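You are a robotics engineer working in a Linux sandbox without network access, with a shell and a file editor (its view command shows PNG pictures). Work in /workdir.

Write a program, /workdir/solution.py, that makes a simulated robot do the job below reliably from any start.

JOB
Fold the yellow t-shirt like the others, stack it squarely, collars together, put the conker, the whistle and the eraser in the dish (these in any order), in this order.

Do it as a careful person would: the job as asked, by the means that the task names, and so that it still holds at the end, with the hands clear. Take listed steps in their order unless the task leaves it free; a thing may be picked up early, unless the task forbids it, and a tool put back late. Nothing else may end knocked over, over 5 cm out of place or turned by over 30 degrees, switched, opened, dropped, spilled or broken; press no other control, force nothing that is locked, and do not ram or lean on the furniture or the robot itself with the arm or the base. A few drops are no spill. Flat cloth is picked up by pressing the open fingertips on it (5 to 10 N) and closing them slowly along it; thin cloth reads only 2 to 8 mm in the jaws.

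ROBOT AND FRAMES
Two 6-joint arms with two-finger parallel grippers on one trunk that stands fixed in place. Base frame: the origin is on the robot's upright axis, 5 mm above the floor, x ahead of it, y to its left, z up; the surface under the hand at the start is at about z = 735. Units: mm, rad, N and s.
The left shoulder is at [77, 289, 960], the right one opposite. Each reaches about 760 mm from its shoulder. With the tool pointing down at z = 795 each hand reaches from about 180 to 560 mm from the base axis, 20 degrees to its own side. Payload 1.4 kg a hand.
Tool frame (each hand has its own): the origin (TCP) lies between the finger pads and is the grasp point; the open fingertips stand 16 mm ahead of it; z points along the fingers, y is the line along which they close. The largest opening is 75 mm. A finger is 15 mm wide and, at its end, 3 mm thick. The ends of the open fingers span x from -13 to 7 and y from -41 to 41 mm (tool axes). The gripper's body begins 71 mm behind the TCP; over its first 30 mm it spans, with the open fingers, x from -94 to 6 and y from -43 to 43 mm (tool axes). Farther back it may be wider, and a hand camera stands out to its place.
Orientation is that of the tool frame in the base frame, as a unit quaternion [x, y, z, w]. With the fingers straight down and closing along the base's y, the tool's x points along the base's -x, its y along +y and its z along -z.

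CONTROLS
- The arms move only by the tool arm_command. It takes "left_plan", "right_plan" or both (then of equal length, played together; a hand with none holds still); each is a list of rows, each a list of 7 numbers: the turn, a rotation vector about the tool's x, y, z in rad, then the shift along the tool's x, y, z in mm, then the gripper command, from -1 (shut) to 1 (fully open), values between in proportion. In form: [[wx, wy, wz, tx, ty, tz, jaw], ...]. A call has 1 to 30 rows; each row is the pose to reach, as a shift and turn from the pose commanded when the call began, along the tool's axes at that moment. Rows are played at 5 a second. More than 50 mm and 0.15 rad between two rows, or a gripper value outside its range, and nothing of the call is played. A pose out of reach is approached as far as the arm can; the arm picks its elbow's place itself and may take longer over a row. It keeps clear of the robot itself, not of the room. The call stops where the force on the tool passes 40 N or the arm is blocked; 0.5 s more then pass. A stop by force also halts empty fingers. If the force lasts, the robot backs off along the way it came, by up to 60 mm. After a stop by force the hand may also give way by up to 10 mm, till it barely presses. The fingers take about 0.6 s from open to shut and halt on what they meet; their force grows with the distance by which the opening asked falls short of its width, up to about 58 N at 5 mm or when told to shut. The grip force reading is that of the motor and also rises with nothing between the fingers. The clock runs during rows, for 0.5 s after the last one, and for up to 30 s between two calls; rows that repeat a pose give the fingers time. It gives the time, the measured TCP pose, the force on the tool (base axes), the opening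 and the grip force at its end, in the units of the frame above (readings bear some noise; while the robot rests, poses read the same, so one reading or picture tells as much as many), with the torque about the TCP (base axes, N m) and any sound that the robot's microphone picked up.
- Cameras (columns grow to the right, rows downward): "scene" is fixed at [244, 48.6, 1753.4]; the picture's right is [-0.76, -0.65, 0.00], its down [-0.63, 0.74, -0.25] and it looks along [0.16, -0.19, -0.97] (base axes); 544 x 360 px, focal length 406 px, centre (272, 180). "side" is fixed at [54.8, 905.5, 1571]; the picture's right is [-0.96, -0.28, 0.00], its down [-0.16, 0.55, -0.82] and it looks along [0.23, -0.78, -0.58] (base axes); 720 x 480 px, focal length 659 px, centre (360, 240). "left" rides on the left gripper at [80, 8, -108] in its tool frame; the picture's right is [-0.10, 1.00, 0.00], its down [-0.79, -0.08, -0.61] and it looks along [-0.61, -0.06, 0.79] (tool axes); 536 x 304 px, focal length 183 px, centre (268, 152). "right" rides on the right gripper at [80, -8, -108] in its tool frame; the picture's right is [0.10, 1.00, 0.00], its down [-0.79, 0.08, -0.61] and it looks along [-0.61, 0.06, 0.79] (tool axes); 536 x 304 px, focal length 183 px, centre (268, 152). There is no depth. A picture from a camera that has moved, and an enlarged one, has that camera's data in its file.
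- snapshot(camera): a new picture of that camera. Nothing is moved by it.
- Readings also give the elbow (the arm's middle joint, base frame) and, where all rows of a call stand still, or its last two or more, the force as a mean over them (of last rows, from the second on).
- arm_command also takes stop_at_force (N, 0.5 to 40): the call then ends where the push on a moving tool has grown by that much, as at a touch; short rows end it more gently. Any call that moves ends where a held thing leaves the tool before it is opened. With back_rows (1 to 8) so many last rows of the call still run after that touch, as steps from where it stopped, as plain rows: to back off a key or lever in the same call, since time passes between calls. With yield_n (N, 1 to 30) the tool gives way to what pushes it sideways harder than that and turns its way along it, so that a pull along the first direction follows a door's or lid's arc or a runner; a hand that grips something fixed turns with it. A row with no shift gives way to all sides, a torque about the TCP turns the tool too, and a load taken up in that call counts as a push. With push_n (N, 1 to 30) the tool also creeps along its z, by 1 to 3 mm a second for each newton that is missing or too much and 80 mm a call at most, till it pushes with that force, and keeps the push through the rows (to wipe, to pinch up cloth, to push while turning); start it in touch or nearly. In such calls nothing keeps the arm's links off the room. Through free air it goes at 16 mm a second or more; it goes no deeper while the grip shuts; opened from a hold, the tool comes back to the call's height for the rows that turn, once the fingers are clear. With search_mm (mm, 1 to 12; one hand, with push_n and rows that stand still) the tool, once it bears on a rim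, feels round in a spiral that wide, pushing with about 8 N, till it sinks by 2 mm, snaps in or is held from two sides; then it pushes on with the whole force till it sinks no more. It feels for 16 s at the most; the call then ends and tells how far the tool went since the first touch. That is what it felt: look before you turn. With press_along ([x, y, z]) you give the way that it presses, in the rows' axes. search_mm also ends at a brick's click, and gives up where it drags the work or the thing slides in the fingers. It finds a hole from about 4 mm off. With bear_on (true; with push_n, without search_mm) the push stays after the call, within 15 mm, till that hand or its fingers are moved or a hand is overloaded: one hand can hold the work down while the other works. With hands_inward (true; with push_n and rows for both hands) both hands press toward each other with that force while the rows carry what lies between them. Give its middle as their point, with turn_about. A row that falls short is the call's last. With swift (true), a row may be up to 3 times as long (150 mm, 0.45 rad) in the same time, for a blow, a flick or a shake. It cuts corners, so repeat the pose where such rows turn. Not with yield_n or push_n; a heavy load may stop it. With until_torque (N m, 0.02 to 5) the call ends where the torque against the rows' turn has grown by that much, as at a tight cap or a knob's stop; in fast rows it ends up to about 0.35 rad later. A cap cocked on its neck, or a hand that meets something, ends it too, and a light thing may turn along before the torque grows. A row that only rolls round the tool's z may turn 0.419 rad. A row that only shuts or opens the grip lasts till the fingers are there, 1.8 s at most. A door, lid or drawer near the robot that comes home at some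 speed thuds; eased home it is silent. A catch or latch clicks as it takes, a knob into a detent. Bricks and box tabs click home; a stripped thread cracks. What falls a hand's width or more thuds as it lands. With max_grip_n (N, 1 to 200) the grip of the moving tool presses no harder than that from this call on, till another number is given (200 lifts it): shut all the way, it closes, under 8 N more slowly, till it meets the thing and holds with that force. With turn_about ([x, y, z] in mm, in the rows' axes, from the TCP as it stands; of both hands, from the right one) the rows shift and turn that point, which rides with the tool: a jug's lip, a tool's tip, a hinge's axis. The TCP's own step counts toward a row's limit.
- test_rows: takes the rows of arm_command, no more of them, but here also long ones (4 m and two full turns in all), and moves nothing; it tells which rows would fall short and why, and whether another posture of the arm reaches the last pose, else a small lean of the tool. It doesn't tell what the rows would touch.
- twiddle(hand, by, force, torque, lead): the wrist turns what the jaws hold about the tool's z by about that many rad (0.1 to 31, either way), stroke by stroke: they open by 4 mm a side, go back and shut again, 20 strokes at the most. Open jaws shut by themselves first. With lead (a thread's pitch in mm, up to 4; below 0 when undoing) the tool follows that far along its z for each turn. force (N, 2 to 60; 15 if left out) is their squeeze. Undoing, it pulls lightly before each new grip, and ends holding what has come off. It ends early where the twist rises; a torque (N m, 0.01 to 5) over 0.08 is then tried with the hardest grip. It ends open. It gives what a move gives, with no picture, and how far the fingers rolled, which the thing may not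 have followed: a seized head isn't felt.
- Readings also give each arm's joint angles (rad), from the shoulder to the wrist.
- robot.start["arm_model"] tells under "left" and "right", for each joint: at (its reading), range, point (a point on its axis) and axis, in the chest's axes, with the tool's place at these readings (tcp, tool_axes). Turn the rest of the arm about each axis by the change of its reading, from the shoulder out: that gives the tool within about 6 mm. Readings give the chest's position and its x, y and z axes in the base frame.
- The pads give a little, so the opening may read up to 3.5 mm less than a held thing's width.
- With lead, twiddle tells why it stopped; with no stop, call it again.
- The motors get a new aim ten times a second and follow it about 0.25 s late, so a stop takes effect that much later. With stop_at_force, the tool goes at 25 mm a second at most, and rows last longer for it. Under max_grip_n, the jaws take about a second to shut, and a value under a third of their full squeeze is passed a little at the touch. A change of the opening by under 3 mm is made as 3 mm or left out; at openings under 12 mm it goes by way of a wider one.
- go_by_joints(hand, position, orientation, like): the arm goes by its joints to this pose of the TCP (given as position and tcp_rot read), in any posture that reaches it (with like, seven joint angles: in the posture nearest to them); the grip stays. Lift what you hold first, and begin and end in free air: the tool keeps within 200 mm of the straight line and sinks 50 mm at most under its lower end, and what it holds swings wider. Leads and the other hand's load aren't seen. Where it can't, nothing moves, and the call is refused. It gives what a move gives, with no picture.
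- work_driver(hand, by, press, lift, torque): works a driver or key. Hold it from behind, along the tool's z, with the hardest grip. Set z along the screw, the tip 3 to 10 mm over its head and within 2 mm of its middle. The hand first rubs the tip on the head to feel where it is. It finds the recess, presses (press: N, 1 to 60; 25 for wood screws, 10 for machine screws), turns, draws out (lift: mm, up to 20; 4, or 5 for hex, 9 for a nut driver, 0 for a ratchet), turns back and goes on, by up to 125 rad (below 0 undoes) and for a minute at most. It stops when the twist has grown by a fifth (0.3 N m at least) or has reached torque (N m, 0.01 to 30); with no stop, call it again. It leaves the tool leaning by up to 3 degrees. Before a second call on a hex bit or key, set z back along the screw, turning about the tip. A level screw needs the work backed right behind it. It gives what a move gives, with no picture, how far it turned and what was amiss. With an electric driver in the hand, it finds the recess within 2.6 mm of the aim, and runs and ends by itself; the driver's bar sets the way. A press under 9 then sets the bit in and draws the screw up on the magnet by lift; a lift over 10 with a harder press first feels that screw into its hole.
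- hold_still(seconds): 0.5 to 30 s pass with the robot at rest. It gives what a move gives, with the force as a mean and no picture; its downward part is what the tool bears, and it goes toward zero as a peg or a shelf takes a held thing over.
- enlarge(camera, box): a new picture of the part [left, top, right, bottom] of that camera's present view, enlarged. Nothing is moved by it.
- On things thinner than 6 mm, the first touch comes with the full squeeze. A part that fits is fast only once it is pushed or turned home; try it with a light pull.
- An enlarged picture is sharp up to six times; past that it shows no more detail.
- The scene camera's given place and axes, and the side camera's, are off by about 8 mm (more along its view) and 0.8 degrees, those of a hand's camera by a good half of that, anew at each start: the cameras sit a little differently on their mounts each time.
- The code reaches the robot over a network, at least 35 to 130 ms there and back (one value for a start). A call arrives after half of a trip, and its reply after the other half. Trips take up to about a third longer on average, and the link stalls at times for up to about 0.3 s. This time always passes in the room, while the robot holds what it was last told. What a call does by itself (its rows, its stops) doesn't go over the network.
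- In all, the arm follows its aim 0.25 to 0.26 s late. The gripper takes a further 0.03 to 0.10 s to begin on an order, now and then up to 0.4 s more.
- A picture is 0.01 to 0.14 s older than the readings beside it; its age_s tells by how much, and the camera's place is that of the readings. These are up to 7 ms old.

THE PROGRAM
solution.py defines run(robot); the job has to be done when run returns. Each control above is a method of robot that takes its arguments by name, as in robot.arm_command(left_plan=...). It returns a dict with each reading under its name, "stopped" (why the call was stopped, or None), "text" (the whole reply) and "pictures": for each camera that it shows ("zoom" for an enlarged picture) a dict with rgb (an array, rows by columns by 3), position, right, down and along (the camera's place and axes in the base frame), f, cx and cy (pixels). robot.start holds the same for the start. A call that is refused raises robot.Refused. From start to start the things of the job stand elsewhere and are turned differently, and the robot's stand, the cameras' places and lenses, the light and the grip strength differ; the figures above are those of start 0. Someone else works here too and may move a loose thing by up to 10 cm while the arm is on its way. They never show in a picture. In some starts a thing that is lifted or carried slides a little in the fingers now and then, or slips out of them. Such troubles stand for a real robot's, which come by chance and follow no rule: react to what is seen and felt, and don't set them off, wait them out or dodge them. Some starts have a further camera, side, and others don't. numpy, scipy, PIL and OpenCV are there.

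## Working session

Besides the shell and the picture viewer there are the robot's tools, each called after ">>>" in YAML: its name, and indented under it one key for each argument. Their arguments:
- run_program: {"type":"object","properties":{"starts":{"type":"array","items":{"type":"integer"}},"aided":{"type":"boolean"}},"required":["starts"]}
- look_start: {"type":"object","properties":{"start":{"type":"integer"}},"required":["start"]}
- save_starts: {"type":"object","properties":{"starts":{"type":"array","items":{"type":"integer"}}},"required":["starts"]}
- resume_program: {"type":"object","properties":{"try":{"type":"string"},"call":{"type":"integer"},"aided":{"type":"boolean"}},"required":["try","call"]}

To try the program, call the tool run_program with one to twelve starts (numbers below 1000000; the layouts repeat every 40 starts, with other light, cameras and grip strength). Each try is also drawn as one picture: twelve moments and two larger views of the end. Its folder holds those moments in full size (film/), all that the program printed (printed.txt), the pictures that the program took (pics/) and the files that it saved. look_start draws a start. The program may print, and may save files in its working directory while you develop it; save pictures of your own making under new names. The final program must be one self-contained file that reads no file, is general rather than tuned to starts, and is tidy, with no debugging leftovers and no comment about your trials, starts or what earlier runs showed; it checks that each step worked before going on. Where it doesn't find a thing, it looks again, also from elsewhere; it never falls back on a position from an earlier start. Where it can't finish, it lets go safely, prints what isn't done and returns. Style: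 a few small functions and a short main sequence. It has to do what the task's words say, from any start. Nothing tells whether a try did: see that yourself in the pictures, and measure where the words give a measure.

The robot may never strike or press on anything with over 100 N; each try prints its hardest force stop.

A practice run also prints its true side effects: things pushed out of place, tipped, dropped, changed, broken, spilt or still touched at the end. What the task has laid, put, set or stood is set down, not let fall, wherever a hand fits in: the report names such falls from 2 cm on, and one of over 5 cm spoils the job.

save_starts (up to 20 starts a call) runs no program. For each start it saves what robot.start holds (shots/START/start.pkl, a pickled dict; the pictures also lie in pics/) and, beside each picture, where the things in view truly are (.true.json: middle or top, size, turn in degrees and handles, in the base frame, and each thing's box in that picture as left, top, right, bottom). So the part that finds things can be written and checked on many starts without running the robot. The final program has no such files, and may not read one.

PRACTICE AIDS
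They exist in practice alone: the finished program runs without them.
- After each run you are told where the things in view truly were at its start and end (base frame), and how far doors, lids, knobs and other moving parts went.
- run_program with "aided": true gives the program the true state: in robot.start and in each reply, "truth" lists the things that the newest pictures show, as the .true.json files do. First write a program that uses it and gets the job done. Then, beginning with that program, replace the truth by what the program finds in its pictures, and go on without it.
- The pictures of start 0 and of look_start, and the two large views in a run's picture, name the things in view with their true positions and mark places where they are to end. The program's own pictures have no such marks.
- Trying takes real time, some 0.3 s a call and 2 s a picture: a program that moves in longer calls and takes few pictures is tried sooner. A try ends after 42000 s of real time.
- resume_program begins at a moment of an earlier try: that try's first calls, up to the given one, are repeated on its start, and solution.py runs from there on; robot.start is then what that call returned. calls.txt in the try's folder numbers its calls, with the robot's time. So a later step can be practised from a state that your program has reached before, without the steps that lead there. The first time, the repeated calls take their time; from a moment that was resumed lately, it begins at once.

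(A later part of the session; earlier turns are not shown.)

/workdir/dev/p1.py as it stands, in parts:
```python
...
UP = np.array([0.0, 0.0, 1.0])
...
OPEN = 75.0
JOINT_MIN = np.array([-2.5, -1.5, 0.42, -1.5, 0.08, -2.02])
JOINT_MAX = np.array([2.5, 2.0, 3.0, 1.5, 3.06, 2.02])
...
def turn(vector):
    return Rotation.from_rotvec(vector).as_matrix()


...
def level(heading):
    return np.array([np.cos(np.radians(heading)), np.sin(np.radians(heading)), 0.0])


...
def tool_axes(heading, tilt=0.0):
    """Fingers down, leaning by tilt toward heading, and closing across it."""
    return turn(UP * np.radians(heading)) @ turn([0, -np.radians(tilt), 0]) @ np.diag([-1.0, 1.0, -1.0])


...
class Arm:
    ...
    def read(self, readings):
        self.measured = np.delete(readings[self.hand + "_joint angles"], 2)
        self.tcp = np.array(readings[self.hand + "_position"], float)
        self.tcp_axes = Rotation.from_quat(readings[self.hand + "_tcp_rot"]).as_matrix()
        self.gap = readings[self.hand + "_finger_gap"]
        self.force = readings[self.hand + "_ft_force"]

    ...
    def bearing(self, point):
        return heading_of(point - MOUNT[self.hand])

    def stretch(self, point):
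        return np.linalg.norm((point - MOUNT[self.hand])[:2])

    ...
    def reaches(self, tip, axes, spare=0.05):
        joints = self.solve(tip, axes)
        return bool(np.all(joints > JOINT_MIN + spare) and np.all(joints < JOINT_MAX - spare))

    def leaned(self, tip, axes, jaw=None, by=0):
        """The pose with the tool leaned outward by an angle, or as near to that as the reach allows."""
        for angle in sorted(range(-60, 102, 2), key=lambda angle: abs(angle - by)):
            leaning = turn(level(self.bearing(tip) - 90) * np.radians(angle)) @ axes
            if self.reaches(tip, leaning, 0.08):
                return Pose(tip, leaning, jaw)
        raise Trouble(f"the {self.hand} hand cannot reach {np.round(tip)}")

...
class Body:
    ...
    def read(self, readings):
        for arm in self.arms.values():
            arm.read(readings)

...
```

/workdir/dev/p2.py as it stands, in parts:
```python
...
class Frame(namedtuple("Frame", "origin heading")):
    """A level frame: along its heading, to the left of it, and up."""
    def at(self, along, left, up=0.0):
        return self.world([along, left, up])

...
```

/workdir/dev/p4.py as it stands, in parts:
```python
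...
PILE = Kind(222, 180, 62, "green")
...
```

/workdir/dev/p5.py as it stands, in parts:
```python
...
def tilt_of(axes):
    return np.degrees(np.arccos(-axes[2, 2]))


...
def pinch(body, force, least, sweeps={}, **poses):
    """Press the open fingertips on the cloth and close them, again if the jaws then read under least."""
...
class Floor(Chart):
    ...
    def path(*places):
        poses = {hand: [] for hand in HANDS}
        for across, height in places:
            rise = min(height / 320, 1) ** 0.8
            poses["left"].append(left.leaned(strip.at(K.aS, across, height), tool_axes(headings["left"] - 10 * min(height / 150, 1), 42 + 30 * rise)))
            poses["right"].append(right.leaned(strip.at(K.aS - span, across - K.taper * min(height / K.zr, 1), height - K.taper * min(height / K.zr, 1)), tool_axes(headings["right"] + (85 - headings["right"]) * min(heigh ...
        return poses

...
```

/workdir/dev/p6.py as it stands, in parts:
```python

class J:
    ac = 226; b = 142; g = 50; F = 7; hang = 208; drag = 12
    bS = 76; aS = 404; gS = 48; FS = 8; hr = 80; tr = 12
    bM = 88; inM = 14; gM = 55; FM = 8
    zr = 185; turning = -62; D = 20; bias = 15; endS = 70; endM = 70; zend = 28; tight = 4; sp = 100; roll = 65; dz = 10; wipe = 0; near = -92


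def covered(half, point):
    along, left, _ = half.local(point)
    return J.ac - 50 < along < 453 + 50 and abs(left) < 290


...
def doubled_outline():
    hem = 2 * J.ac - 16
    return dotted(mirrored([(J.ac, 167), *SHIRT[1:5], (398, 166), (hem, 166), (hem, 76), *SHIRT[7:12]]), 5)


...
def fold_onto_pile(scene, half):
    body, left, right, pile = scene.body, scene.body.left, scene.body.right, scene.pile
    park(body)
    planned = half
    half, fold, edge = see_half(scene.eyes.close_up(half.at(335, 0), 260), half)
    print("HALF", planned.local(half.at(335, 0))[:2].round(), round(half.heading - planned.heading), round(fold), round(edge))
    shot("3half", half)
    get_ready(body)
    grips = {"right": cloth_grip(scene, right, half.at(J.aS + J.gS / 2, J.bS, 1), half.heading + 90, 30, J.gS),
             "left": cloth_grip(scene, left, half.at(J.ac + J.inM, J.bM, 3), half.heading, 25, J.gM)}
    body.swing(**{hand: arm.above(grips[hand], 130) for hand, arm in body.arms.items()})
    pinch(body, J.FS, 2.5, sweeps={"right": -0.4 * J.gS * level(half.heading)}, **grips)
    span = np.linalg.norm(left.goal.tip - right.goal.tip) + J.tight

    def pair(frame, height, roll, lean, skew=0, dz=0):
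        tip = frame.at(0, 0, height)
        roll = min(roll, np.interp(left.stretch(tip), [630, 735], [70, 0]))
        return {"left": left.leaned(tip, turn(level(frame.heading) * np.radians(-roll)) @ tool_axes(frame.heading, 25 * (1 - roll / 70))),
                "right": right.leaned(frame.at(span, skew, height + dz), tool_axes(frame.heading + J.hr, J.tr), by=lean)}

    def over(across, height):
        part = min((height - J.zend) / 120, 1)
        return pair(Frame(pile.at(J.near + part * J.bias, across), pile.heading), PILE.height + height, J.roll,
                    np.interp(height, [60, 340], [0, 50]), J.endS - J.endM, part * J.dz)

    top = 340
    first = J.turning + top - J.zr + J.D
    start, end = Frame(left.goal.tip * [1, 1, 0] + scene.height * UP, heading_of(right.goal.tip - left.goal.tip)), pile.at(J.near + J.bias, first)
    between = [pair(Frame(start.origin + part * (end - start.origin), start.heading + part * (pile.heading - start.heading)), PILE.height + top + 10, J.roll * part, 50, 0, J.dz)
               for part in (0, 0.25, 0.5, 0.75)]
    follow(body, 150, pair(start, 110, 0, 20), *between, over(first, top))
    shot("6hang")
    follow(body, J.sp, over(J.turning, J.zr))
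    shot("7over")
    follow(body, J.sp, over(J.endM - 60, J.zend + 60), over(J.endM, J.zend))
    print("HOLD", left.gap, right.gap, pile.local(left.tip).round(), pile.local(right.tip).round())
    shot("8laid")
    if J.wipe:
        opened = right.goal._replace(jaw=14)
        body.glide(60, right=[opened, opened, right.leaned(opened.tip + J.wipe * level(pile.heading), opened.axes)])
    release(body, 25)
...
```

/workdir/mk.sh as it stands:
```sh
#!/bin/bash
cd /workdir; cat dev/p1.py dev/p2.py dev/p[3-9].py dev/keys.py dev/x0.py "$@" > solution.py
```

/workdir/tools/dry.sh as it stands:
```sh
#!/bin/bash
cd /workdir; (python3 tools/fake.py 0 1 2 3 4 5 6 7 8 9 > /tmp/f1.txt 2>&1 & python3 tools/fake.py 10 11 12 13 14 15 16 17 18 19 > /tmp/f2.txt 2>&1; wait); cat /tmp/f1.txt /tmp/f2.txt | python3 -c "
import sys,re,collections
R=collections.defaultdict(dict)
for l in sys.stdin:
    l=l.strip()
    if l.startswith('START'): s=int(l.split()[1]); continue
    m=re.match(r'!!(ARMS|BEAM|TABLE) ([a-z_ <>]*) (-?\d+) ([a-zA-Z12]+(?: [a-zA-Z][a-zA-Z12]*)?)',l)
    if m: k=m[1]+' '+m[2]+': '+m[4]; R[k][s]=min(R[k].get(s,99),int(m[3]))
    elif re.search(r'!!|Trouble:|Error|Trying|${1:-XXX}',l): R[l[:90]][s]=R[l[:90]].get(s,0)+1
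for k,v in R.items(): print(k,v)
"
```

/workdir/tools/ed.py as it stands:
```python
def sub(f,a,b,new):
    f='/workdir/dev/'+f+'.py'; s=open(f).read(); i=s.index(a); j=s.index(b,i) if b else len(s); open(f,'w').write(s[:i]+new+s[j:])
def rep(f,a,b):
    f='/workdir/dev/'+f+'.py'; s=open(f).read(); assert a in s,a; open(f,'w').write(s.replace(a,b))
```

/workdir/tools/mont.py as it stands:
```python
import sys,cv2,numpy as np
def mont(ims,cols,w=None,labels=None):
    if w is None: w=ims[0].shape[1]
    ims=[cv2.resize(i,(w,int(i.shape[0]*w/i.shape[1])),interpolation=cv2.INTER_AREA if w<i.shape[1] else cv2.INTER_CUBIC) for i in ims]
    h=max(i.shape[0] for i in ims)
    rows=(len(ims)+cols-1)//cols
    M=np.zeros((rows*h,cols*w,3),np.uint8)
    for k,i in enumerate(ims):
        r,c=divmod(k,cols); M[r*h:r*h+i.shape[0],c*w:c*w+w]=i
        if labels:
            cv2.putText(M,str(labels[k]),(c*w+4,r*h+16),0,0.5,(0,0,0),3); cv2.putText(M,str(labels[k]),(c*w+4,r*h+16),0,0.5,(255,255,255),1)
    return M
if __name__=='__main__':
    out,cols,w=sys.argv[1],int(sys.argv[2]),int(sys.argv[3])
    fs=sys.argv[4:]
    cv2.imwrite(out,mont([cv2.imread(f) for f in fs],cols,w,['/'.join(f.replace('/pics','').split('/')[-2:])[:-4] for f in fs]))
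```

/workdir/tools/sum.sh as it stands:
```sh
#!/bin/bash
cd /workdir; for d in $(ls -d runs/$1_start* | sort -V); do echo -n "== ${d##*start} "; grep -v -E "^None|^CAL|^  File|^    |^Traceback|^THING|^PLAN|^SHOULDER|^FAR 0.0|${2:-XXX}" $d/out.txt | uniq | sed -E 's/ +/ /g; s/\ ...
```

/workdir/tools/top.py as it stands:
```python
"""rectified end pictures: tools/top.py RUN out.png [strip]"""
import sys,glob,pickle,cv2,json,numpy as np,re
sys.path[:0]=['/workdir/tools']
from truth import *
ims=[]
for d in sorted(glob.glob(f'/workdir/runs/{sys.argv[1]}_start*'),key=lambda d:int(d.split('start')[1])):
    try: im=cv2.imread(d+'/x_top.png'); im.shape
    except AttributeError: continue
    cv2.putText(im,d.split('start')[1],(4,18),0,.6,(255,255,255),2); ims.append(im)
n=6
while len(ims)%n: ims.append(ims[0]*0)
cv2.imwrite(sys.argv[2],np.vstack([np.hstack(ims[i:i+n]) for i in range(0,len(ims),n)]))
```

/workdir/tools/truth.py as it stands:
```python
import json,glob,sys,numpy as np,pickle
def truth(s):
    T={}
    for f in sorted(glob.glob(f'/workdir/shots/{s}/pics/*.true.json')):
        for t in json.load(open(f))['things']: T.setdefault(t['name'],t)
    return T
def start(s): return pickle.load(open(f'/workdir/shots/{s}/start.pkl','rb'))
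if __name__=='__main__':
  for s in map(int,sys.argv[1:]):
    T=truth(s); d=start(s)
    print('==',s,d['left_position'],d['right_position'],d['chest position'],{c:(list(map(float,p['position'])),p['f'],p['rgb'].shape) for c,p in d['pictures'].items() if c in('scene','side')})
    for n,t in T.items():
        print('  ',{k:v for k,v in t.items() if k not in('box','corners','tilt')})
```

View /workdir/view/a.png

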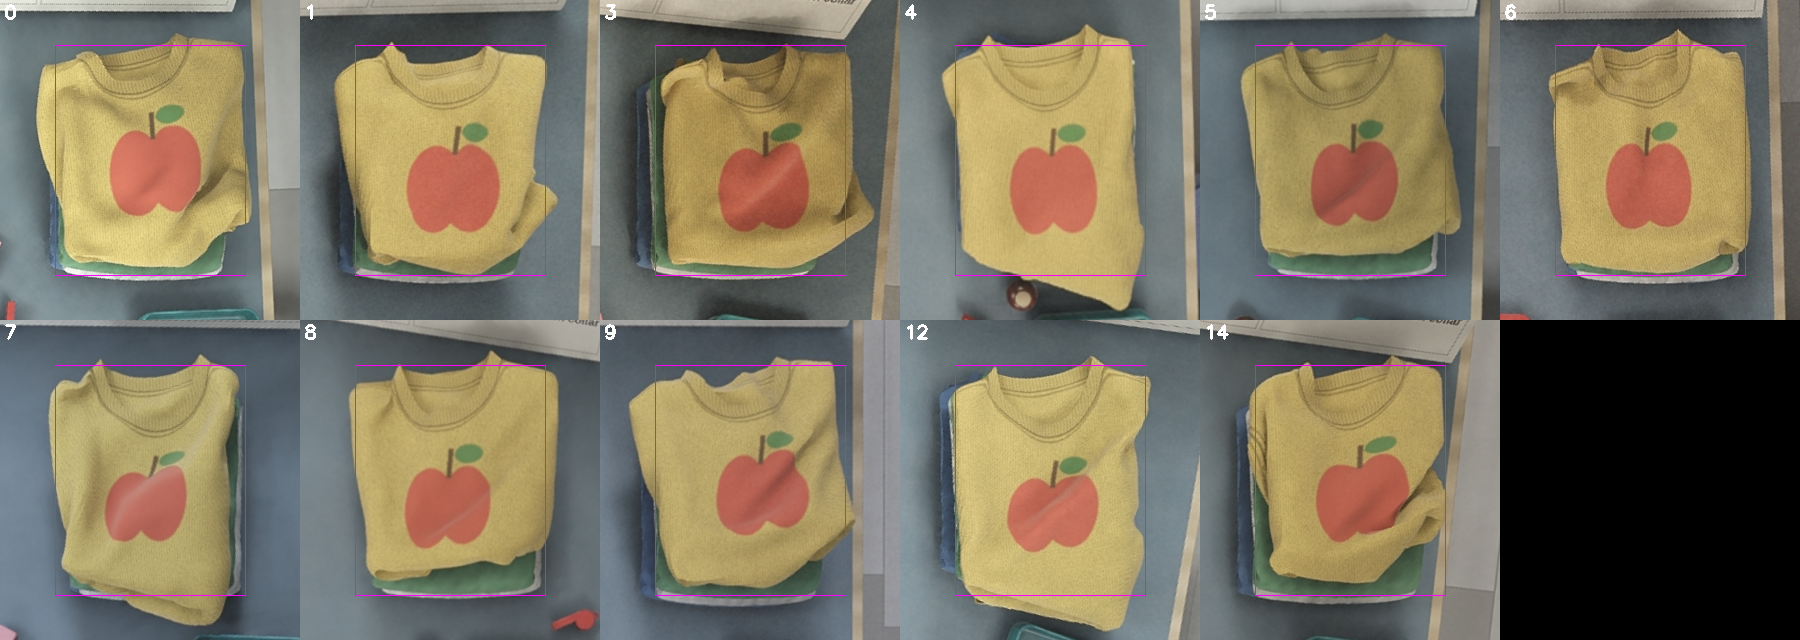

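```bash
cd /workdir && python3 tools/mont.py view/b.png 4 480 $(for s in 6 5 1 8 3; do ls runs/013_start$s/x_{6hang,7over,8laid,9end}_side.png; done)
```

```text
(no output)
```

View /workdir/view/b.png

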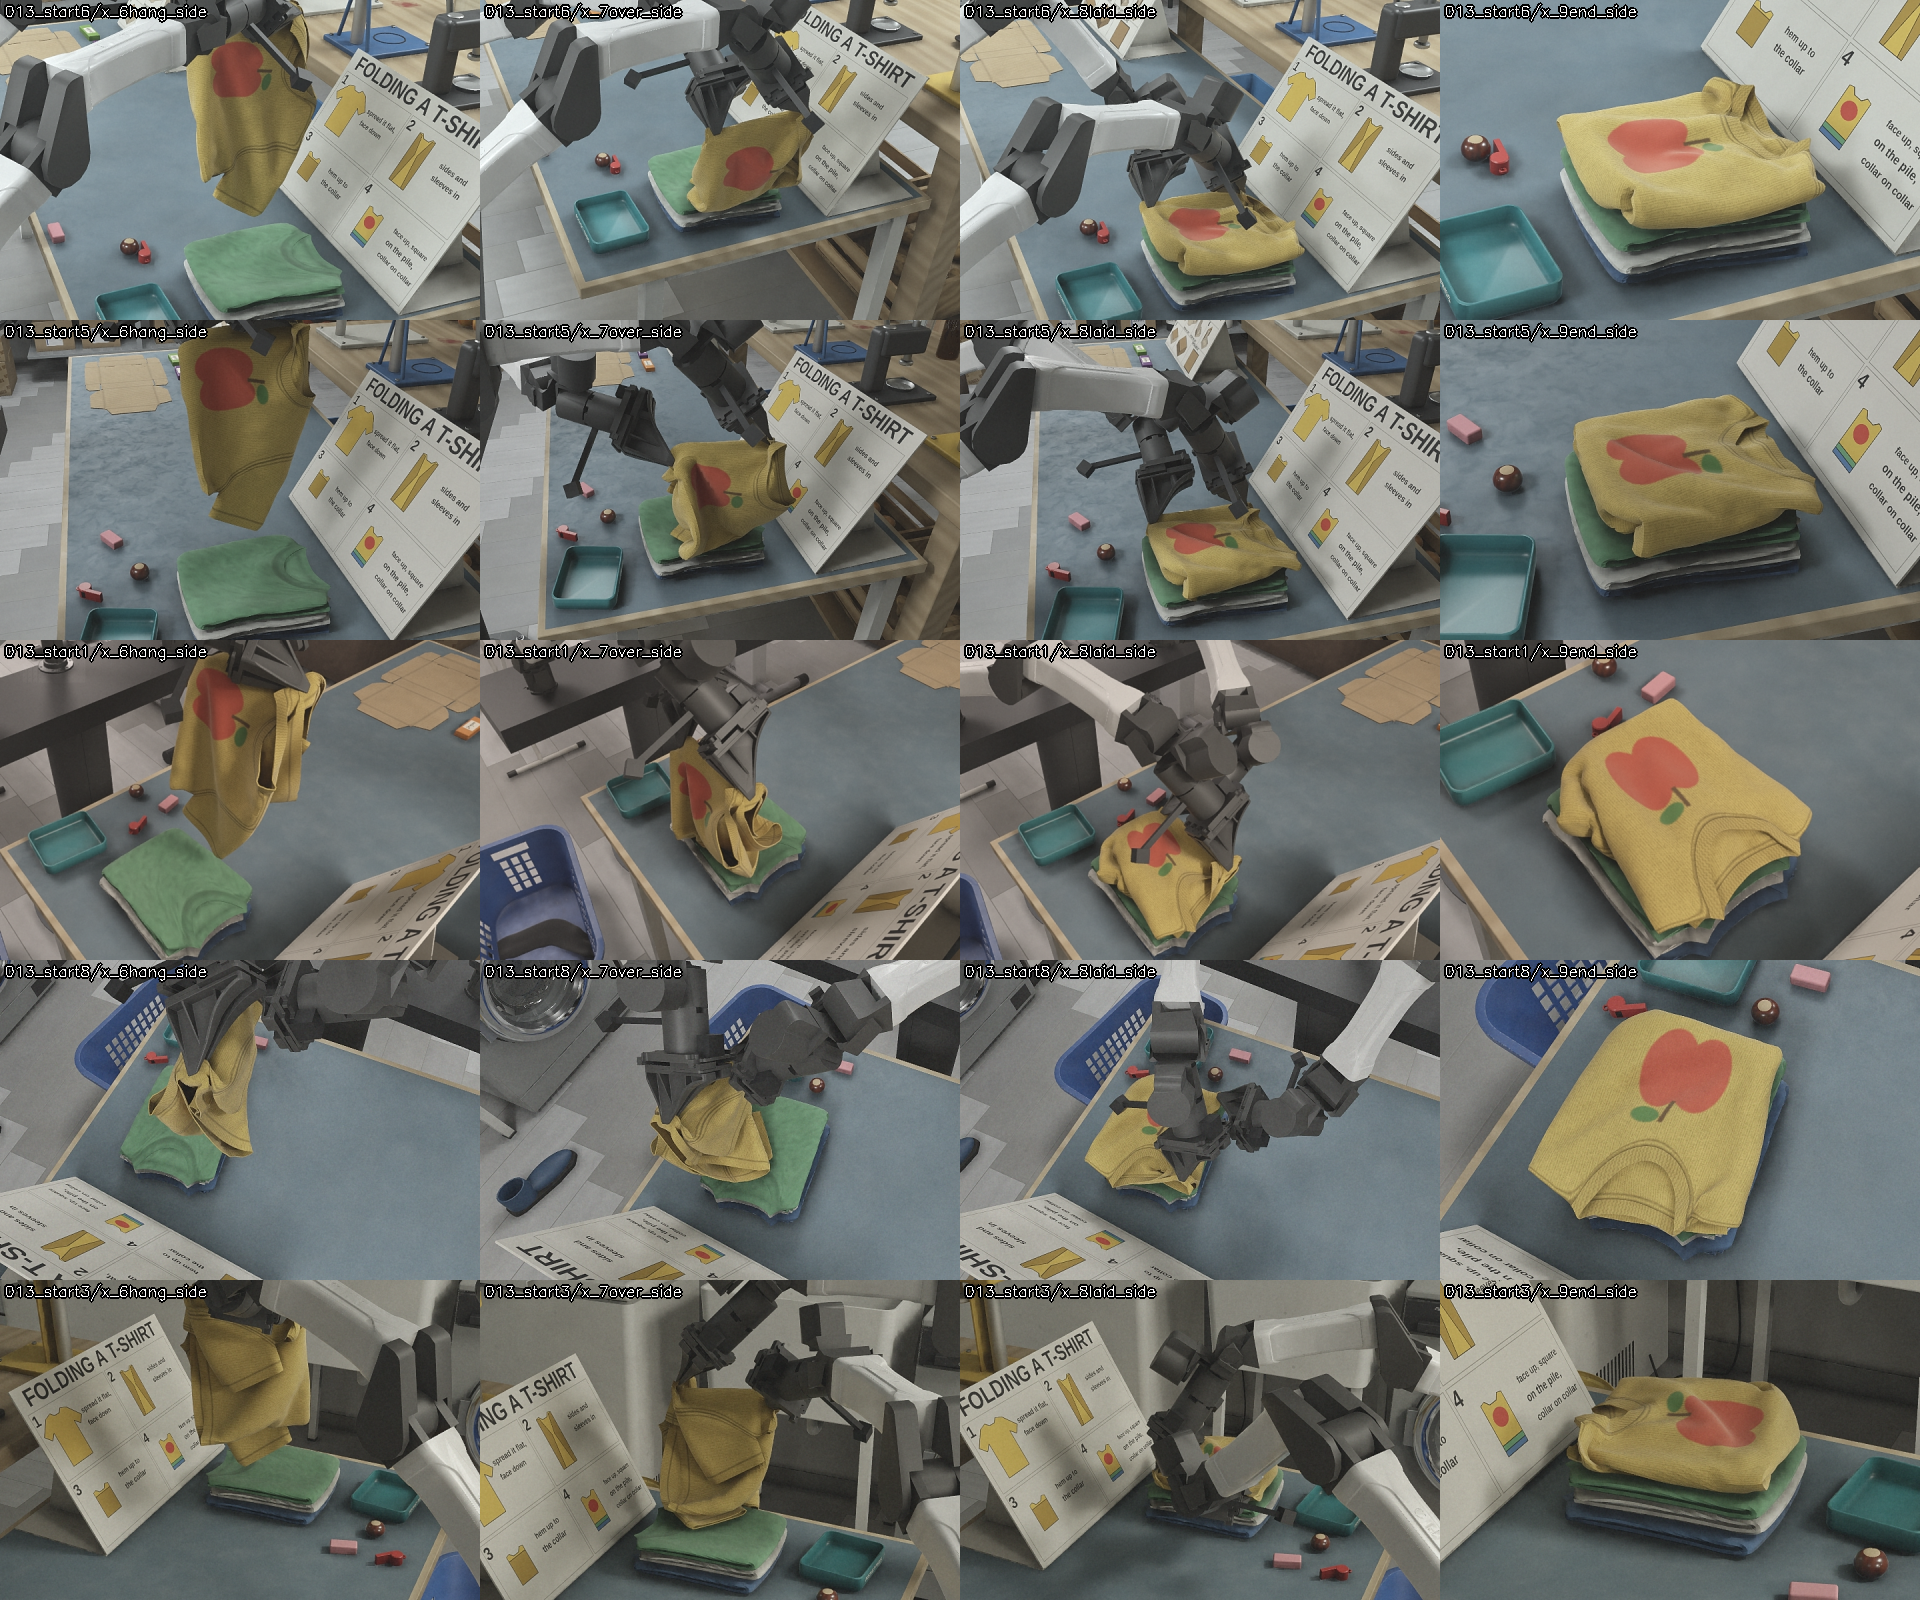

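```bash
cd /workdir && grep -h "stretched\|out of reach" runs/*/calls.txt runs/*/out.txt | cut -c1-260 | head -8; python3 - <<'EOF'
import sys,re; sys.path.insert(0,'tools')
from ed import *
rep('p1','JOINT_MIN = np.array([-2.5, -1.5, 0.42,','JOINT_MIN = np.array([-2.5, -1.5, 0.5,')
sub('p6','class J:','def covered','''class J:
    ac = 232; b = 142; g = 50; F = 7; hang = 208; drag = 12
    bS = 78; aS = 398; gS = 58; FS = 8; hr = 80; tr = 14; least = 3
    bM = 92; inM = 14; gM = 55; FM = 8; tM = 32
    zr = 170; turning = -130; D = 80; bias = 3; endS = 66; endM = 78; zend = 28; tight = 4; sp = 100; roll = 60; dz = 6; wipe = 40; near = -100


''')
sub('p6','    def pair(frame, height, roll, lean, skew=0, dz=0):','    start, end = Frame(left.goal','''    tilt = tilt_of(grips["left"].axes)

    def pair(frame, height, roll, lean, skew=0, dz=0):
        tip = frame.at(0, 0, height)
        rolled = [turn(level(frame.heading) * np.radians(-angle)) @ tool_axes(frame.heading, tilt) for angle in np.arange(roll, 96, 2)]
        axes = next((axes for axes in rolled if left.reaches(tip, axes, 0.08)), None)
        if axes is None:
            axes = turn(UP * np.radians(left.bearing(tip) - frame.heading + 90 - tilt)) @ rolled[-3] if roll == J.roll else rolled[0]
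        return {"left": left.leaned(tip, axes),
                "right": right.leaned(frame.at(span, skew, height + dz), tool_axes(frame.heading + J.hr, J.tr + lean), by=0)}

    def over(across, height):
        part = min((height - J.zend) / 120, 1)
        return pair(Frame(pile.at(J.near + part * J.bias, across), pile.heading), PILE.height + height, J.roll,
                    np.interp(height, [60, 170], [0, 10]), J.endS - J.endM, part * J.dz)

    top, turning, zr = 340, J.turning, J.zr
    while left.stretch(pile.at(J.near + J.bias, turning)) > 775:
        turning, zr = turning + 2, zr + 0.7
    print("TURN", turning, zr)
    first = turning + top - zr + J.D
''')
rep('p6','J.roll * part, 50, 0, J.dz)','J.roll * part, 16, 0, J.dz)')
rep('p6','pair(start, 110, 0, 20)','pair(start, 110, 0, 16)')
rep('p6','over(J.turning, J.zr))','over(turning, zr))')
rep('p6','half.heading, 25, J.gM)','half.heading, J.tM, J.gM)')
rep('p6','pinch(body, J.FS, 2.5,','pinch(body, J.FS, J.least,')
rep('p6','hem = 2 * J.ac - 16','hem = 2 * J.ac - 24')
s=open('dev/e8.py').read()
s=re.sub(r'VARIANTS=.*\n','VARIANTS={0:dict(turning=-160,zr=150),3:dict(turning=-150,zr=150,D=100),4:dict(turning=-190,zr=130,D=100),6:dict(roll=30),8:dict(turning=-160,zr=155,D=120),9:dict(zr=155,D=60),12:dict(zr=160,tight=-4),7:dict(zr=160),5:dict(zr=155,D=60)}\n',s)
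open('dev/e8.py','w').write(s)
EOF
./mk.sh dev/e8.py && tools/dry.sh TURN
```

```text
    {'right hand out of reach, approached as far as the arm can': "row 4 (row 4: the arm would meet the robot's body; short by 9.0 mm and 0.157 rad)"}
<run_path>.Trouble: a move ended early: row 1 (row 1: the arm is stretched; short by 0.0 mm and 0.052 rad)
TURN -160 150 {0: 1}
TURN -134 159.09999999999985 {1: 1}
TURN -100 170.99999999999966 {2: 1}
TURN -150 150 {3: 1}
TURN -190 130 {4: 1}
TURN -124 178.09999999999962 {5: 1}
TURN -190 155 {6: 1}
TURN -142 176.79999999999973 {7: 1}
TURN -160 155 {8: 1, 9: 1}
TURN -80 187.49999999999972 {10: 1}
TURN -130 170 {11: 1}
TURN -130 160 {12: 1, 13: 1, 14: 1, 15: 1, 16: 1, 17: 1, 18: 1, 19: 1}
```

>>> run_program:
  starts: [0,1,2,3,4,5,6,7,8,9,10,12]
  aided: true

```text
start 0: the program ran to its end; ended at 143 s after 79 calls; force stops 0; side effects: none; picture: runs/014_start0/film.png
truly, at the start (base frame, mm): yellow t-shirt middle [524.0, 205.0, 737.0], its own corners (two of the hem, then the upper outer ends) [[325.0, 410.0, 737.0], [266.0, 82.0, 737.0], [592.0, -64.0, 738.0], [681.0, 433.0, 738.0]], the middle of its top edge [723.0, 169.0, 737.0], 100% lying open; conker middle [267.0, -93.0, 747.0], turned 78.0 degrees; finds dish top [281.0, -281.0, 739.0], turned -96.0 degrees; whistle middle [352.0, -82.0, 744.0], turned 168.0 degrees; eraser middle [427.0, -71.0, 743.0], turned -39.0 degrees; dish middle [281.0, -281.0, 749.0], turned -96.0 degrees; folded green t-shirt middle [486.0, -241.0, 787.0], turned -100.0 degrees; folded white t-shirt middle [488.0, -251.0, 766.0], turned -99.0 degrees; folded blue t-shirt middle [494.0, -248.0, 745.0], turned -102.0 degrees
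truly, at the end (base frame, mm): yellow t-shirt middle [468.0, -260.0, 795.0], its own corners (two of the hem, then the upper outer ends) [[580.0, -223.0, 799.0], [545.0, -378.0, 739.0], [463.0, -403.0, 679.0], [486.0, -277.0, 798.0]], the middle of its top edge [577.0, -254.0, 801.0], 35% lying open; conker middle [267.0, -93.0, 747.0], turned 78.0 degrees; finds dish top [281.0, -281.0, 739.0], turned -96.0 degrees; whistle middle [352.0, -82.0, 744.0], turned 168.0 degrees; eraser middle [427.0, -71.0, 743.0], turned -39.0 degrees

start 1: the program ran to its end; ended at 169 s after 86 calls; force stops 0; side effects: none; picture: runs/014_start1/film.png
truly, at the start (base frame, mm): yellow t-shirt middle [618.0, 228.0, 736.0], its own corners (two of the hem, then the upper outer ends) [[405.0, 417.0, 735.0], [371.0, 86.0, 736.0], [707.0, -35.0, 737.0], [758.0, 468.0, 737.0]], the middle of its top edge [820.0, 207.0, 735.0], 100% lying open; conker middle [363.0, -63.0, 746.0], turned 159.0 degrees; finds dish top [397.0, -254.0, 738.0], turned -97.0 degrees; whistle middle [442.0, -121.0, 743.0], turned -68.0 degrees; eraser middle [435.0, -34.0, 742.0], turned -79.0 degrees; dish middle [397.0, -254.0, 748.0], turned -97.0 degrees; folded green t-shirt middle [633.0, -180.0, 786.0], turned -91.0 degrees; folded white t-shirt middle [639.0, -186.0, 764.0], turned -90.0 degrees; folded blue t-shirt middle [642.0, -182.0, 744.0], turned -93.0 degrees
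truly, at the end (base frame, mm): yellow t-shirt middle [608.0, -188.0, 809.0], its own corners (two of the hem, then the upper outer ends) [[713.0, -146.0, 797.0], [699.0, -228.0, 797.0], [646.0, -182.0, 797.0], [627.0, -213.0, 810.0]], the middle of its top edge [707.0, -169.0, 808.0], 29% lying open; conker middle [363.0, -63.0, 746.0], turned 159.0 degrees; finds dish top [397.0, -254.0, 738.0], turned -97.0 degrees; whistle middle [442.0, -121.0, 743.0], turned -68.0 degrees; eraser middle [435.0, -34.0, 742.0], turned -79.0 degrees

start 2: the program ran to its end; ended at 168 s after 86 calls; force stops 0; side effects: none; picture: runs/014_start2/film.png
truly, at the start (base frame, mm): yellow t-shirt middle [587.0, 276.0, 749.0], its own corners (two of the hem, then the upper outer ends) [[360.0, 449.0, 749.0], [350.0, 117.0, 749.0], [693.0, 21.0, 750.0], [709.0, 525.0, 750.0]], the middle of its top edge [789.0, 270.0, 749.0], 100% lying open; conker middle [434.0, -116.0, 759.0], turned -83.0 degrees; finds dish top [423.0, -271.0, 751.0], turned -88.0 degrees; whistle middle [368.0, -9.0, 756.0], turned -33.0 degrees; eraser middle [437.0, -16.0, 755.0], turned 12.0 degrees; dish middle [423.0, -271.0, 761.0], turned -88.0 degrees
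truly, at the end (base frame, mm): yellow t-shirt middle [634.0, -208.0, 820.0], its own corners (two of the hem, then the upper outer ends) [[746.0, -161.0, 811.0], [750.0, -280.0, 806.0], [676.0, -189.0, 811.0], [651.0, -243.0, 816.0]], the middle of its top edge [733.0, -200.0, 821.0], 29% lying open; conker middle [434.0, -116.0, 759.0], turned -83.0 degrees; finds dish top [423.0, -271.0, 751.0], turned -88.0 degrees; whistle middle [368.0, -9.0, 756.0], turned -33.0 degrees; eraser middle [437.0, -16.0, 755.0], turned 12.0 degrees

start 3: the program ran to its end; ended at 144 s after 79 calls; force stops 0; side effects: none; picture: runs/014_start3/film.png
truly, at the start (base frame, mm): yellow t-shirt middle [546.0, 248.0, 747.0], its own corners (two of the hem, then the upper outer ends) [[324.0, 427.0, 746.0], [305.0, 95.0, 747.0], [647.0, -10.0, 747.0], [675.0, 494.0, 747.0]], the middle of its top edge [749.0, 237.0, 746.0], 100% lying open; conker middle [379.0, -108.0, 756.0], turned 124.0 degrees; finds dish top [390.0, -218.0, 748.0], turned -94.0 degrees; whistle middle [331.0, -36.0, 753.0], turned -136.0 degrees; eraser middle [412.0, -39.0, 752.0], turned 18.0 degrees; dish middle [390.0, -218.0, 758.0], turned -94.0 degrees; folded green t-shirt middle [595.0, -153.0, 796.0], turned -86.0 degrees; folded white t-shirt middle [601.0, -156.0, 775.0], turned -85.0 degrees; folded blue t-shirt middle [606.0, -152.0, 754.0], turned -87.0 degrees
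truly, at the end (base frame, mm): yellow t-shirt middle [571.0, -164.0, 820.0], its own corners (two of the hem, then the upper outer ends) [[663.0, -125.0, 808.0], [658.0, -181.0, 808.0], [588.0, -137.0, 809.0], [605.0, -189.0, 825.0]], the middle of its top edge [681.0, -139.0, 812.0], 30% lying open; conker middle [379.0, -108.0, 756.0], turned 124.0 degrees; finds dish top [390.0, -218.0, 748.0], turned -94.0 degrees; whistle middle [331.0, -36.0, 753.0], turned -136.0 degrees; eraser middle [412.0, -39.0, 752.0], turned 18.0 degrees

start 4: the program ran to its end; ended at 199 s after 100 calls; force stops 0; side effects: none; picture: runs/014_start4/film.png
truly, at the start (base frame, mm): yellow t-shirt middle [546.0, 333.0, 743.0], its own corners (two of the hem, then the upper outer ends) [[325.0, 514.0, 742.0], [304.0, 182.0, 743.0], [645.0, 74.0, 744.0], [677.0, 578.0, 744.0]], the middle of its top edge [748.0, 320.0, 742.0], 100% lying open; conker middle [417.0, 73.0, 753.0], turned -129.0 degrees; finds dish top [341.0, -154.0, 745.0], turned -88.0 degrees; whistle middle [371.0, -31.0, 750.0], turned -123.0 degrees; eraser middle [297.0, -43.0, 749.0], turned -108.0 degrees; dish middle [341.0, -154.0, 755.0], turned -88.0 degrees; folded green t-shirt middle [574.0, -101.0, 793.0], turned -92.0 degrees; folded white t-shirt middle [577.0, -109.0, 771.0], turned -91.0 degrees; folded blue t-shirt middle [583.0, -105.0, 751.0], turned -94.0 degrees
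truly, at the end (base frame, mm): yellow t-shirt middle [550.0, -123.0, 800.0], its own corners (two of the hem, then the upper outer ends) [[670.0, -48.0, 804.0], [658.0, -232.0, 744.0], [548.0, -286.0, 690.0], [578.0, -127.0, 804.0]], the middle of its top edge [651.0, -111.0, 810.0], 38% lying open; conker middle [410.0, -76.0, 753.0], turned 125.0 degrees; finds dish top [341.0, -154.0, 745.0], turned -88.0 degrees; whistle middle [371.0, -31.0, 750.0], turned -123.0 degrees; eraser middle [297.0, -43.0, 749.0], turned -108.0 degrees

start 5: the program ran to its end; ended at 168 s after 86 calls; force stops 0; side effects: none; picture: runs/014_start5/film.png
truly, at the start (base frame, mm): yellow t-shirt middle [576.0, 228.0, 745.0], its own corners (two of the hem, then the upper outer ends) [[353.0, 407.0, 744.0], [336.0, 74.0, 745.0], [677.0, -30.0, 746.0], [703.0, 474.0, 746.0]], the middle of its top edge [778.0, 218.0, 744.0], 100% lying open; conker middle [433.0, -119.0, 755.0], turned -101.0 degrees; finds dish top [390.0, -280.0, 747.0], turned -103.0 degrees; whistle middle [353.0, -150.0, 752.0], turned 149.0 degrees; eraser middle [390.0, -10.0, 751.0], turned 122.0 degrees; dish middle [390.0, -280.0, 757.0], turned -103.0 degrees
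truly, at the end (base frame, mm): yellow t-shirt middle [597.0, -220.0, 818.0], its own corners (two of the hem, then the upper outer ends) [[698.0, -158.0, 807.0], [718.0, -255.0, 806.0], [631.0, -185.0, 806.0], [622.0, -252.0, 814.0]], the middle of its top edge [696.0, -204.0, 813.0], 27% lying open; conker middle [433.0, -119.0, 755.0], turned -101.0 degrees; finds dish top [390.0, -280.0, 747.0], turned -103.0 degrees; whistle middle [353.0, -150.0, 752.0], turned 149.0 degrees; eraser middle [390.0, -10.0, 751.0], turned 122.0 degrees

start 6: the program ran to its end; ended at 181 s after 86 calls; force stops 0; side effects: none; picture: runs/014_start6/film.png
truly, at the start (base frame, mm): yellow t-shirt middle [518.0, 432.0, 738.0], its own corners (two of the hem, then the upper outer ends) [[278.0, 587.0, 738.0], [295.0, 254.0, 739.0], [645.0, 186.0, 739.0], [620.0, 690.0, 739.0]], the middle of its top edge [720.0, 443.0, 738.0], 100% lying open; conker middle [421.0, 157.0, 748.0], turned -109.0 degrees; finds dish top [386.0, -63.0, 740.0], turned -81.0 degrees; whistle middle [494.0, 158.0, 745.0], turned 3.0 degrees; eraser middle [293.0, 208.0, 744.0], turned -80.0 degrees; dish middle [386.0, -63.0, 750.0], turned -81.0 degrees; folded green t-shirt middle [595.0, -19.0, 788.0], turned -85.0 degrees; folded white t-shirt middle [599.0, -26.0, 767.0], turned -84.0 degrees; folded blue t-shirt middle [604.0, -21.0, 746.0], turned -86.0 degrees
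truly, at the end (base frame, mm): yellow t-shirt middle [582.0, -19.0, 810.0], its own corners (two of the hem, then the upper outer ends) [[680.0, 58.0, 801.0], [683.0, -67.0, 800.0], [625.0, -1.0, 799.0], [614.0, -33.0, 804.0]], the middle of its top edge [689.0, -2.0, 803.0], 31% lying open; conker middle [406.0, 121.0, 748.0], turned -48.0 degrees; finds dish top [386.0, -63.0, 740.0], turned -81.0 degrees; whistle middle [441.0, 102.0, 745.0], turned -45.0 degrees; eraser middle [293.0, 200.0, 744.0], turned -91.0 degrees

start 7: the program ran to its end; ended at 150 s after 79 calls; force stops 0; side effects: none; picture: runs/014_start7/film.png
truly, at the start (base frame, mm): yellow t-shirt middle [592.0, 191.0, 737.0], its own corners (two of the hem, then the upper outer ends) [[381.0, 383.0, 737.0], [342.0, 53.0, 737.0], [676.0, -73.0, 738.0], [735.0, 428.0, 738.0]], the middle of its top edge [793.0, 167.0, 737.0], 100% lying open; conker middle [335.0, -158.0, 747.0], turned 176.0 degrees; finds dish top [379.0, -309.0, 739.0], turned -93.0 degrees; whistle middle [349.0, -57.0, 744.0], turned -10.0 degrees; eraser middle [424.0, -48.0, 743.0], turned -29.0 degrees; dish middle [379.0, -309.0, 749.0], turned -93.0 degrees; folded green t-shirt middle [582.0, -209.0, 787.0], turned -91.0 degrees; folded white t-shirt middle [588.0, -214.0, 766.0], turned -90.0 degrees; folded blue t-shirt middle [592.0, -210.0, 745.0], turned -92.0 degrees
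truly, at the end (base frame, mm): yellow t-shirt middle [555.0, -216.0, 812.0], its own corners (two of the hem, then the upper outer ends) [[665.0, -171.0, 799.0], [621.0, -210.0, 799.0], [564.0, -182.0, 798.0], [583.0, -238.0, 807.0]], the middle of its top edge [662.0, -209.0, 807.0], 30% lying open; conker middle [335.0, -158.0, 747.0], turned 176.0 degrees; finds dish top [379.0, -309.0, 739.0], turned -93.0 degrees; whistle middle [349.0, -57.0, 744.0], turned -10.0 degrees; eraser middle [424.0, -48.0, 743.0], turned -29.0 degrees

start 8: the program ran to its end; ended at 231 s after 112 calls; force stops 0; side effects: none; picture: runs/014_start8/film.png
truly, at the start (base frame, mm): yellow t-shirt middle [506.0, 297.0, 751.0], its own corners (two of the hem, then the upper outer ends) [[271.0, 458.0, 750.0], [278.0, 126.0, 751.0], [626.0, 47.0, 751.0], [616.0, 551.0, 751.0]], the middle of its top edge [709.0, 301.0, 750.0], 100% lying open; conker middle [394.0, -104.0, 760.0], turned -7.0 degrees; finds dish top [362.0, -211.0, 752.0], turned -80.0 degrees; whistle middle [317.0, 35.0, 757.0], turned 61.0 degrees; eraser middle [389.0, 41.0, 756.0], turned 10.0 degrees; dish middle [362.0, -211.0, 762.0], turned -80.0 degrees
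truly, at the end (base frame, mm): yellow t-shirt middle [559.0, -102.0, 825.0], its own corners (two of the hem, then the upper outer ends) [[654.0, -40.0, 812.0], [680.0, -175.0, 807.0], [624.0, -100.0, 812.0], [578.0, -127.0, 816.0]], the middle of its top edge [624.0, -75.0, 852.0], 29% lying open; conker middle [394.0, -104.0, 760.0], turned -7.0 degrees; finds dish top [362.0, -211.0, 752.0], turned -80.0 degrees; whistle middle [394.0, -23.0, 757.0], turned 117.0 degrees; eraser middle [328.0, -63.0, 756.0], turned 99.0 degrees

start 9: the program ran to its end; ended at 144 s after 79 calls; force stops 0; side effects: none; picture: runs/014_start9/film.png
truly, at the start (base frame, mm): yellow t-shirt middle [470.0, 291.0, 736.0], its own corners (two of the hem, then the upper outer ends) [[252.0, 475.0, 735.0], [226.0, 143.0, 736.0], [564.0, 31.0, 736.0], [604.0, 534.0, 736.0]], the middle of its top edge [672.0, 275.0, 735.0], 100% lying open; conker middle [294.0, -64.0, 745.0], turned 30.0 degrees; finds dish top [290.0, -250.0, 737.0], turned 77.0 degrees; whistle middle [286.0, -1.0, 742.0], turned 174.0 degrees; eraser middle [355.0, 2.0, 741.0], turned -32.0 degrees; folded green t-shirt middle [509.0, -185.0, 785.0], turned -91.0 degrees; dish middle [290.0, -250.0, 747.0], turned 77.0 degrees; folded white t-shirt middle [514.0, -192.0, 764.0], turned -90.0 degrees; folded blue t-shirt middle [518.0, -188.0, 743.0], turned -92.0 degrees
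truly, at the end (base frame, mm): yellow t-shirt middle [496.0, -186.0, 808.0], its own corners (two of the hem, then the upper outer ends) [[596.0, -145.0, 797.0], [602.0, -219.0, 797.0], [537.0, -163.0, 797.0], [522.0, -219.0, 804.0]], the middle of its top edge [600.0, -166.0, 803.0], 29% lying open; conker middle [294.0, -64.0, 745.0], turned 30.0 degrees; finds dish top [290.0, -250.0, 737.0], turned 77.0 degrees; whistle middle [286.0, -1.0, 742.0], turned 174.0 degrees; eraser middle [355.0, 2.0, 741.0], turned -32.0 degrees

start 10: the program ran to its end; ended at 158 s after 86 calls; force stops 0; side effects: none; picture: runs/014_start10/film.png
truly, at the start (base frame, mm): yellow t-shirt middle [576.0, 249.0, 733.0], its own corners (two of the hem, then the upper outer ends) [[356.0, 430.0, 733.0], [334.0, 98.0, 733.0], [674.0, -10.0, 734.0], [707.0, 493.0, 734.0]], the middle of its top edge [778.0, 236.0, 733.0], 100% lying open; conker middle [404.0, -177.0, 743.0], turned -95.0 degrees; finds dish top [411.0, -279.0, 735.0], turned -85.0 degrees; whistle middle [463.0, -173.0, 740.0], turned -173.0 degrees; eraser middle [400.0, -95.0, 739.0], turned -64.0 degrees; dish middle [411.0, -279.0, 745.0], turned -85.0 degrees; folded green t-shirt middle [632.0, -210.0, 783.0], turned -83.0 degrees; folded white t-shirt middle [639.0, -211.0, 762.0], turned -82.0 degrees; folded blue t-shirt middle [644.0, -206.0, 741.0], turned -85.0 degrees
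truly, at the end (base frame, mm): yellow t-shirt middle [608.0, -212.0, 810.0], its own corners (two of the hem, then the upper outer ends) [[702.0, -178.0, 795.0], [670.0, -181.0, 795.0], [625.0, -149.0, 794.0], [648.0, -243.0, 807.0]], the middle of its top edge [717.0, -196.0, 805.0], 26% lying open; conker middle [404.0, -177.0, 743.0], turned -95.0 degrees; finds dish top [411.0, -279.0, 735.0], turned -85.0 degrees; whistle middle [463.0, -173.0, 740.0], turned -173.0 degrees; eraser middle [400.0, -95.0, 739.0], turned -64.0 degrees

start 12: the program ran to its end; ended at 161 s after 84 calls; force stops 0; side effects: none; picture: runs/014_start12/film.png
truly, at the start (base frame, mm): yellow t-shirt middle [483.0, 201.0, 742.0], its own corners (two of the hem, then the upper outer ends) [[271.0, 393.0, 741.0], [234.0, 62.0, 742.0], [569.0, -62.0, 743.0], [625.0, 439.0, 743.0]], the middle of its top edge [684.0, 179.0, 741.0], 100% lying open; conker middle [401.0, -21.0, 752.0], turned 74.0 degrees; finds dish top [280.0, -260.0, 744.0], turned -102.0 degrees; whistle middle [245.0, -112.0, 749.0], turned -158.0 degrees; eraser middle [286.0, -17.0, 748.0], turned 10.0 degrees; folded green t-shirt middle [493.0, -196.0, 792.0], turned -83.0 degrees; folded white t-shirt middle [500.0, -197.0, 770.0], turned -82.0 degrees; dish middle [280.0, -260.0, 754.0], turned -102.0 degrees; folded blue t-shirt middle [505.0, -190.0, 750.0], turned -85.0 degrees; folding card middle [769.0, -175.0, 872.0], turned -90.0 degrees
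truly, at the end (base frame, mm): yellow t-shirt middle [456.0, -200.0, 817.0], its own corners (two of the hem, then the upper outer ends) [[557.0, -167.0, 804.0], [519.0, -222.0, 820.0], [479.0, -147.0, 803.0], [474.0, -243.0, 823.0]], the middle of its top edge [550.0, -175.0, 808.0], 25% lying open; conker middle [401.0, -21.0, 752.0], turned 74.0 degrees; finds dish top [280.0, -260.0, 744.0], turned -102.0 degrees; whistle middle [245.0, -112.0, 749.0], turned -158.0 degrees; eraser middle [286.0, -17.0, 748.0], turned 10.0 degrees
```

```bash
cd /workdir && tools/sum.sh 014 "^SHIRT" && python3 tools/top.py 014 view/a.png; python3 tools/mont.py view/b.png 5 380 $(for s in 0 5 7 8 10; do ls runs/014_start$s/x_7over_*.png; done; for s in 0 5 7 8 10; do ls runs/014_start$s/x_9end_side.png; done)
```

```text
== 0 {'turning': -160,'zr': 150}|Pl 0 3.5 3.5 76 14 [-0 1 1]|Pr 0 3.5 3.5 76 26 [2 6 6]|HOLD 3.3 3.5|HALF [315 -3] -4 227 443|Pr 0 4.6 4.6 -4 32 [ 3 24 8]|Pl 0 5.3 5.3 -94 32 [-0 1 0]|TURN -160 150|HOLD 4.8 4.0 [-95 79 91] [58 65 89]|FINAL [-124 -131] [106 99] [231 230]|
== 1 {}|Pl 0 3.8 3.8 80 14 [-2 -0 -3]|Pr 0 2.4 2.4 45 30 [-3 6 -0]|HOLD 3.5 2.4|HALF [323 -9] -2 232 452|Pr 0 3.5 3.5 -2 30 [ 0 19 3]|Pl 0 6.3 6.3 -92 32 [ 3 -1 -3]|TURN -130 170|HOLD 4.2 3.1 [-94 78 95] [59 67 91]|FINAL [-125 -120] [ 95 101] [220 221]|
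== 2 {}|Pl 0 3.6 3.6 84 14 [-1 0 -1]|Pr 0 3.6 3.6 79 34 [1 4 3]|HOLD 3.3 3.3|HALF [317 -8] -6 231 448|Pr 0 5.4 5.1 -6 36 [ 3 24 5]|Pl 0 6.9 6.9 -96 32 [-1 -0 0]|TURN -98 181.19999999999982|HOLD 4.2 4.5 [-92 80 94] [60 66 87]|FINAL [-114 -112] [109 104] [223 215]|
== 3 {'turning': -150,'zr': 150,'D': 100}|Pl 0 3.6 3.6 82 14 [-2 1 -3]|Pr 0 3.6 3.6 72 38 [-2 2 -0]|HOLD 3.3 3.6|HALF [324 -0] -3 233 440|Pr 0 3.3 3.3 -3 30 [ 1 20 2]|Pl 0 6.9 6.6 -93 32 [-2 -1 -1]|TURN -150 150|HOLD 5.3 3.3 [-98 77 91] [63 67 92]|FINAL [-123 -118] [104 105] [226 223]|
== 4 {'turning': -190,'zr': 130,'D': 100}|Pl 0 3.6 3.6 81 14 [1 1 1]|Pr 0 3.1 3.1 56 28 [-5 4 -2]|HOLD 3.5 3.1|HALF [325 -7] 0 231 453|Pr 0 4.1 4.1 0 30 [-2 17 -1]|Pl 0 5.3 5.3 -90 32 [-1 -2 1]|TURN -190 130|HOLD 4.2 3.6 [-97 78 93] [62 64 87]|FINAL [-123 -155] [ 98 101] [221 256]|
== 5 {'zr': 155,'D': 60}|Pl 0 4.0 4.0 82 14 [1 0 0]|Pr 0 4.0 4.0 77 38 [1 2 1]|HOLD 3.6 3.6|HALF [320 -1] -2 232 444|Pr 0 5.0 5.0 -2 30 [-0 24 3]|Pl 0 5.6 5.3 -92 32 [-1 -1 0]|TURN -96 166.8999999999998|HOLD 4.3 4.6 [-94 79 94] [58 65 86]|FINAL [-106 -100] [114 102] [220 202]|
== 6 {'roll': 30}|Pl 0 3.8 3.8 86 14 [-3 -0 -3]|Pr 0 3.4 3.4 91 26 [-4 -3 -8]|HOLD 3.4 3.1|HALF [317 -0] 0 229 445|Pr 0 4.6 4.6 0 38 [-8 14 -8]|Pl 0 4.2 4.2 -90 32 [-7 -2 -3]|TURN -130 170|HOLD 3.4 4.2 [-95 75 97] [61 64 84]|FINAL [-112 -112] [110 111] [222 223]|
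== 7 {'zr': 160}|Pl 0 3.4 3.4 68 22 [ 1 1 -1]|Pr 0 3.4 3.4 63 34 [-3 3 -2]|HOLD 3.1 3.1|HALF [321 -6] -4 231 457|Pr 0 4.2 3.9 -4 30 [ 0 18 1]|Pl 0 6.8 6.5 -94 32 [-3 -0 -2]|TURN -130 160|HOLD 3.6 3.6 [-98 78 91] [58 66 85]|FINAL [-138 -116] [100 102] [238 217]|
== 8 {'turning': -160,'zr': 155,'D': 120}|Pl 0 3.5 3.5 87 14 [-2 0 -2]|Pr 0 2.3 2.3 57 30 [-0 6 3]|HOLD 3.2 2.3|HALF [327 -3] 1 232 455|Pr 0 3.8 3.6 1 32 [ 2 19 5]|Pl 0 8.3 4.3 -89 32 [-1 0 -1]|TURN -160 155|HOLD 4.0 3.4 [-97 79 91] [58 65 87]|FINAL [-114 -116] [99 99] [213 215]|
== 9 {'zr': 155,'D': 60}|Pl 0 3.6 3.6 80 14 [-1 1 2]|Pr 0 3.2 3.2 80 32 [-3 -0 -2]|HOLD 3.6 3.2|HALF [321 -3] -3 227 440|Pr 0 4.0 4.0 -3 32 [-1 19 -0]|Pl 0 4.8 4.8 -93 32 [ 3 -1 2]|TURN -130 155|HOLD 4.2 3.8 [-94 79 92] [56 65 87]|FINAL [-115 -104] [115 109] [231 213]|
== 10 {}|Pl 0 3.5 3.5 81 14 [-2 -0 1]|Pr 0 3.5 3.5 81 38 [-2 1 -1]|HOLD 3.4 3.4|HALF [326 -0] -2 225 440|Pr 0 3.4 3.4 8 30 [-5 18 1]|Pl 0 5.4 5.4 -82 32 [ 0 -2 2]|TURN -76 188.8999999999997|HOLD 4.8 3.0 [-98 78 89] [60 66 88]|FINAL [-123 -94] [102 104] [225 198]|
== 12 {'zr': 160,'tight': -4}|Pl 0 3.6 3.6 80 14 [-4 -1 -3]|Pr 0 3.1 3.1 80 16 [-3 3 2]|HOLD 3.4 3.1|HALF [322 -8] -6 442 443|Pr 0 2.9 2.9 -6 30 [ 5 21 5]|Pl 0 8.6 5.9 -96 32 [-2 -2 -3]|Pr 1 4.4 4.2 -6 30 [ 2 22 5]|TURN -130 160|HOLD 5.2 4.0 [-100 79 87] [50 66 86]|FINAL [-135 -90] [ 84 100] [220 190]|
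```

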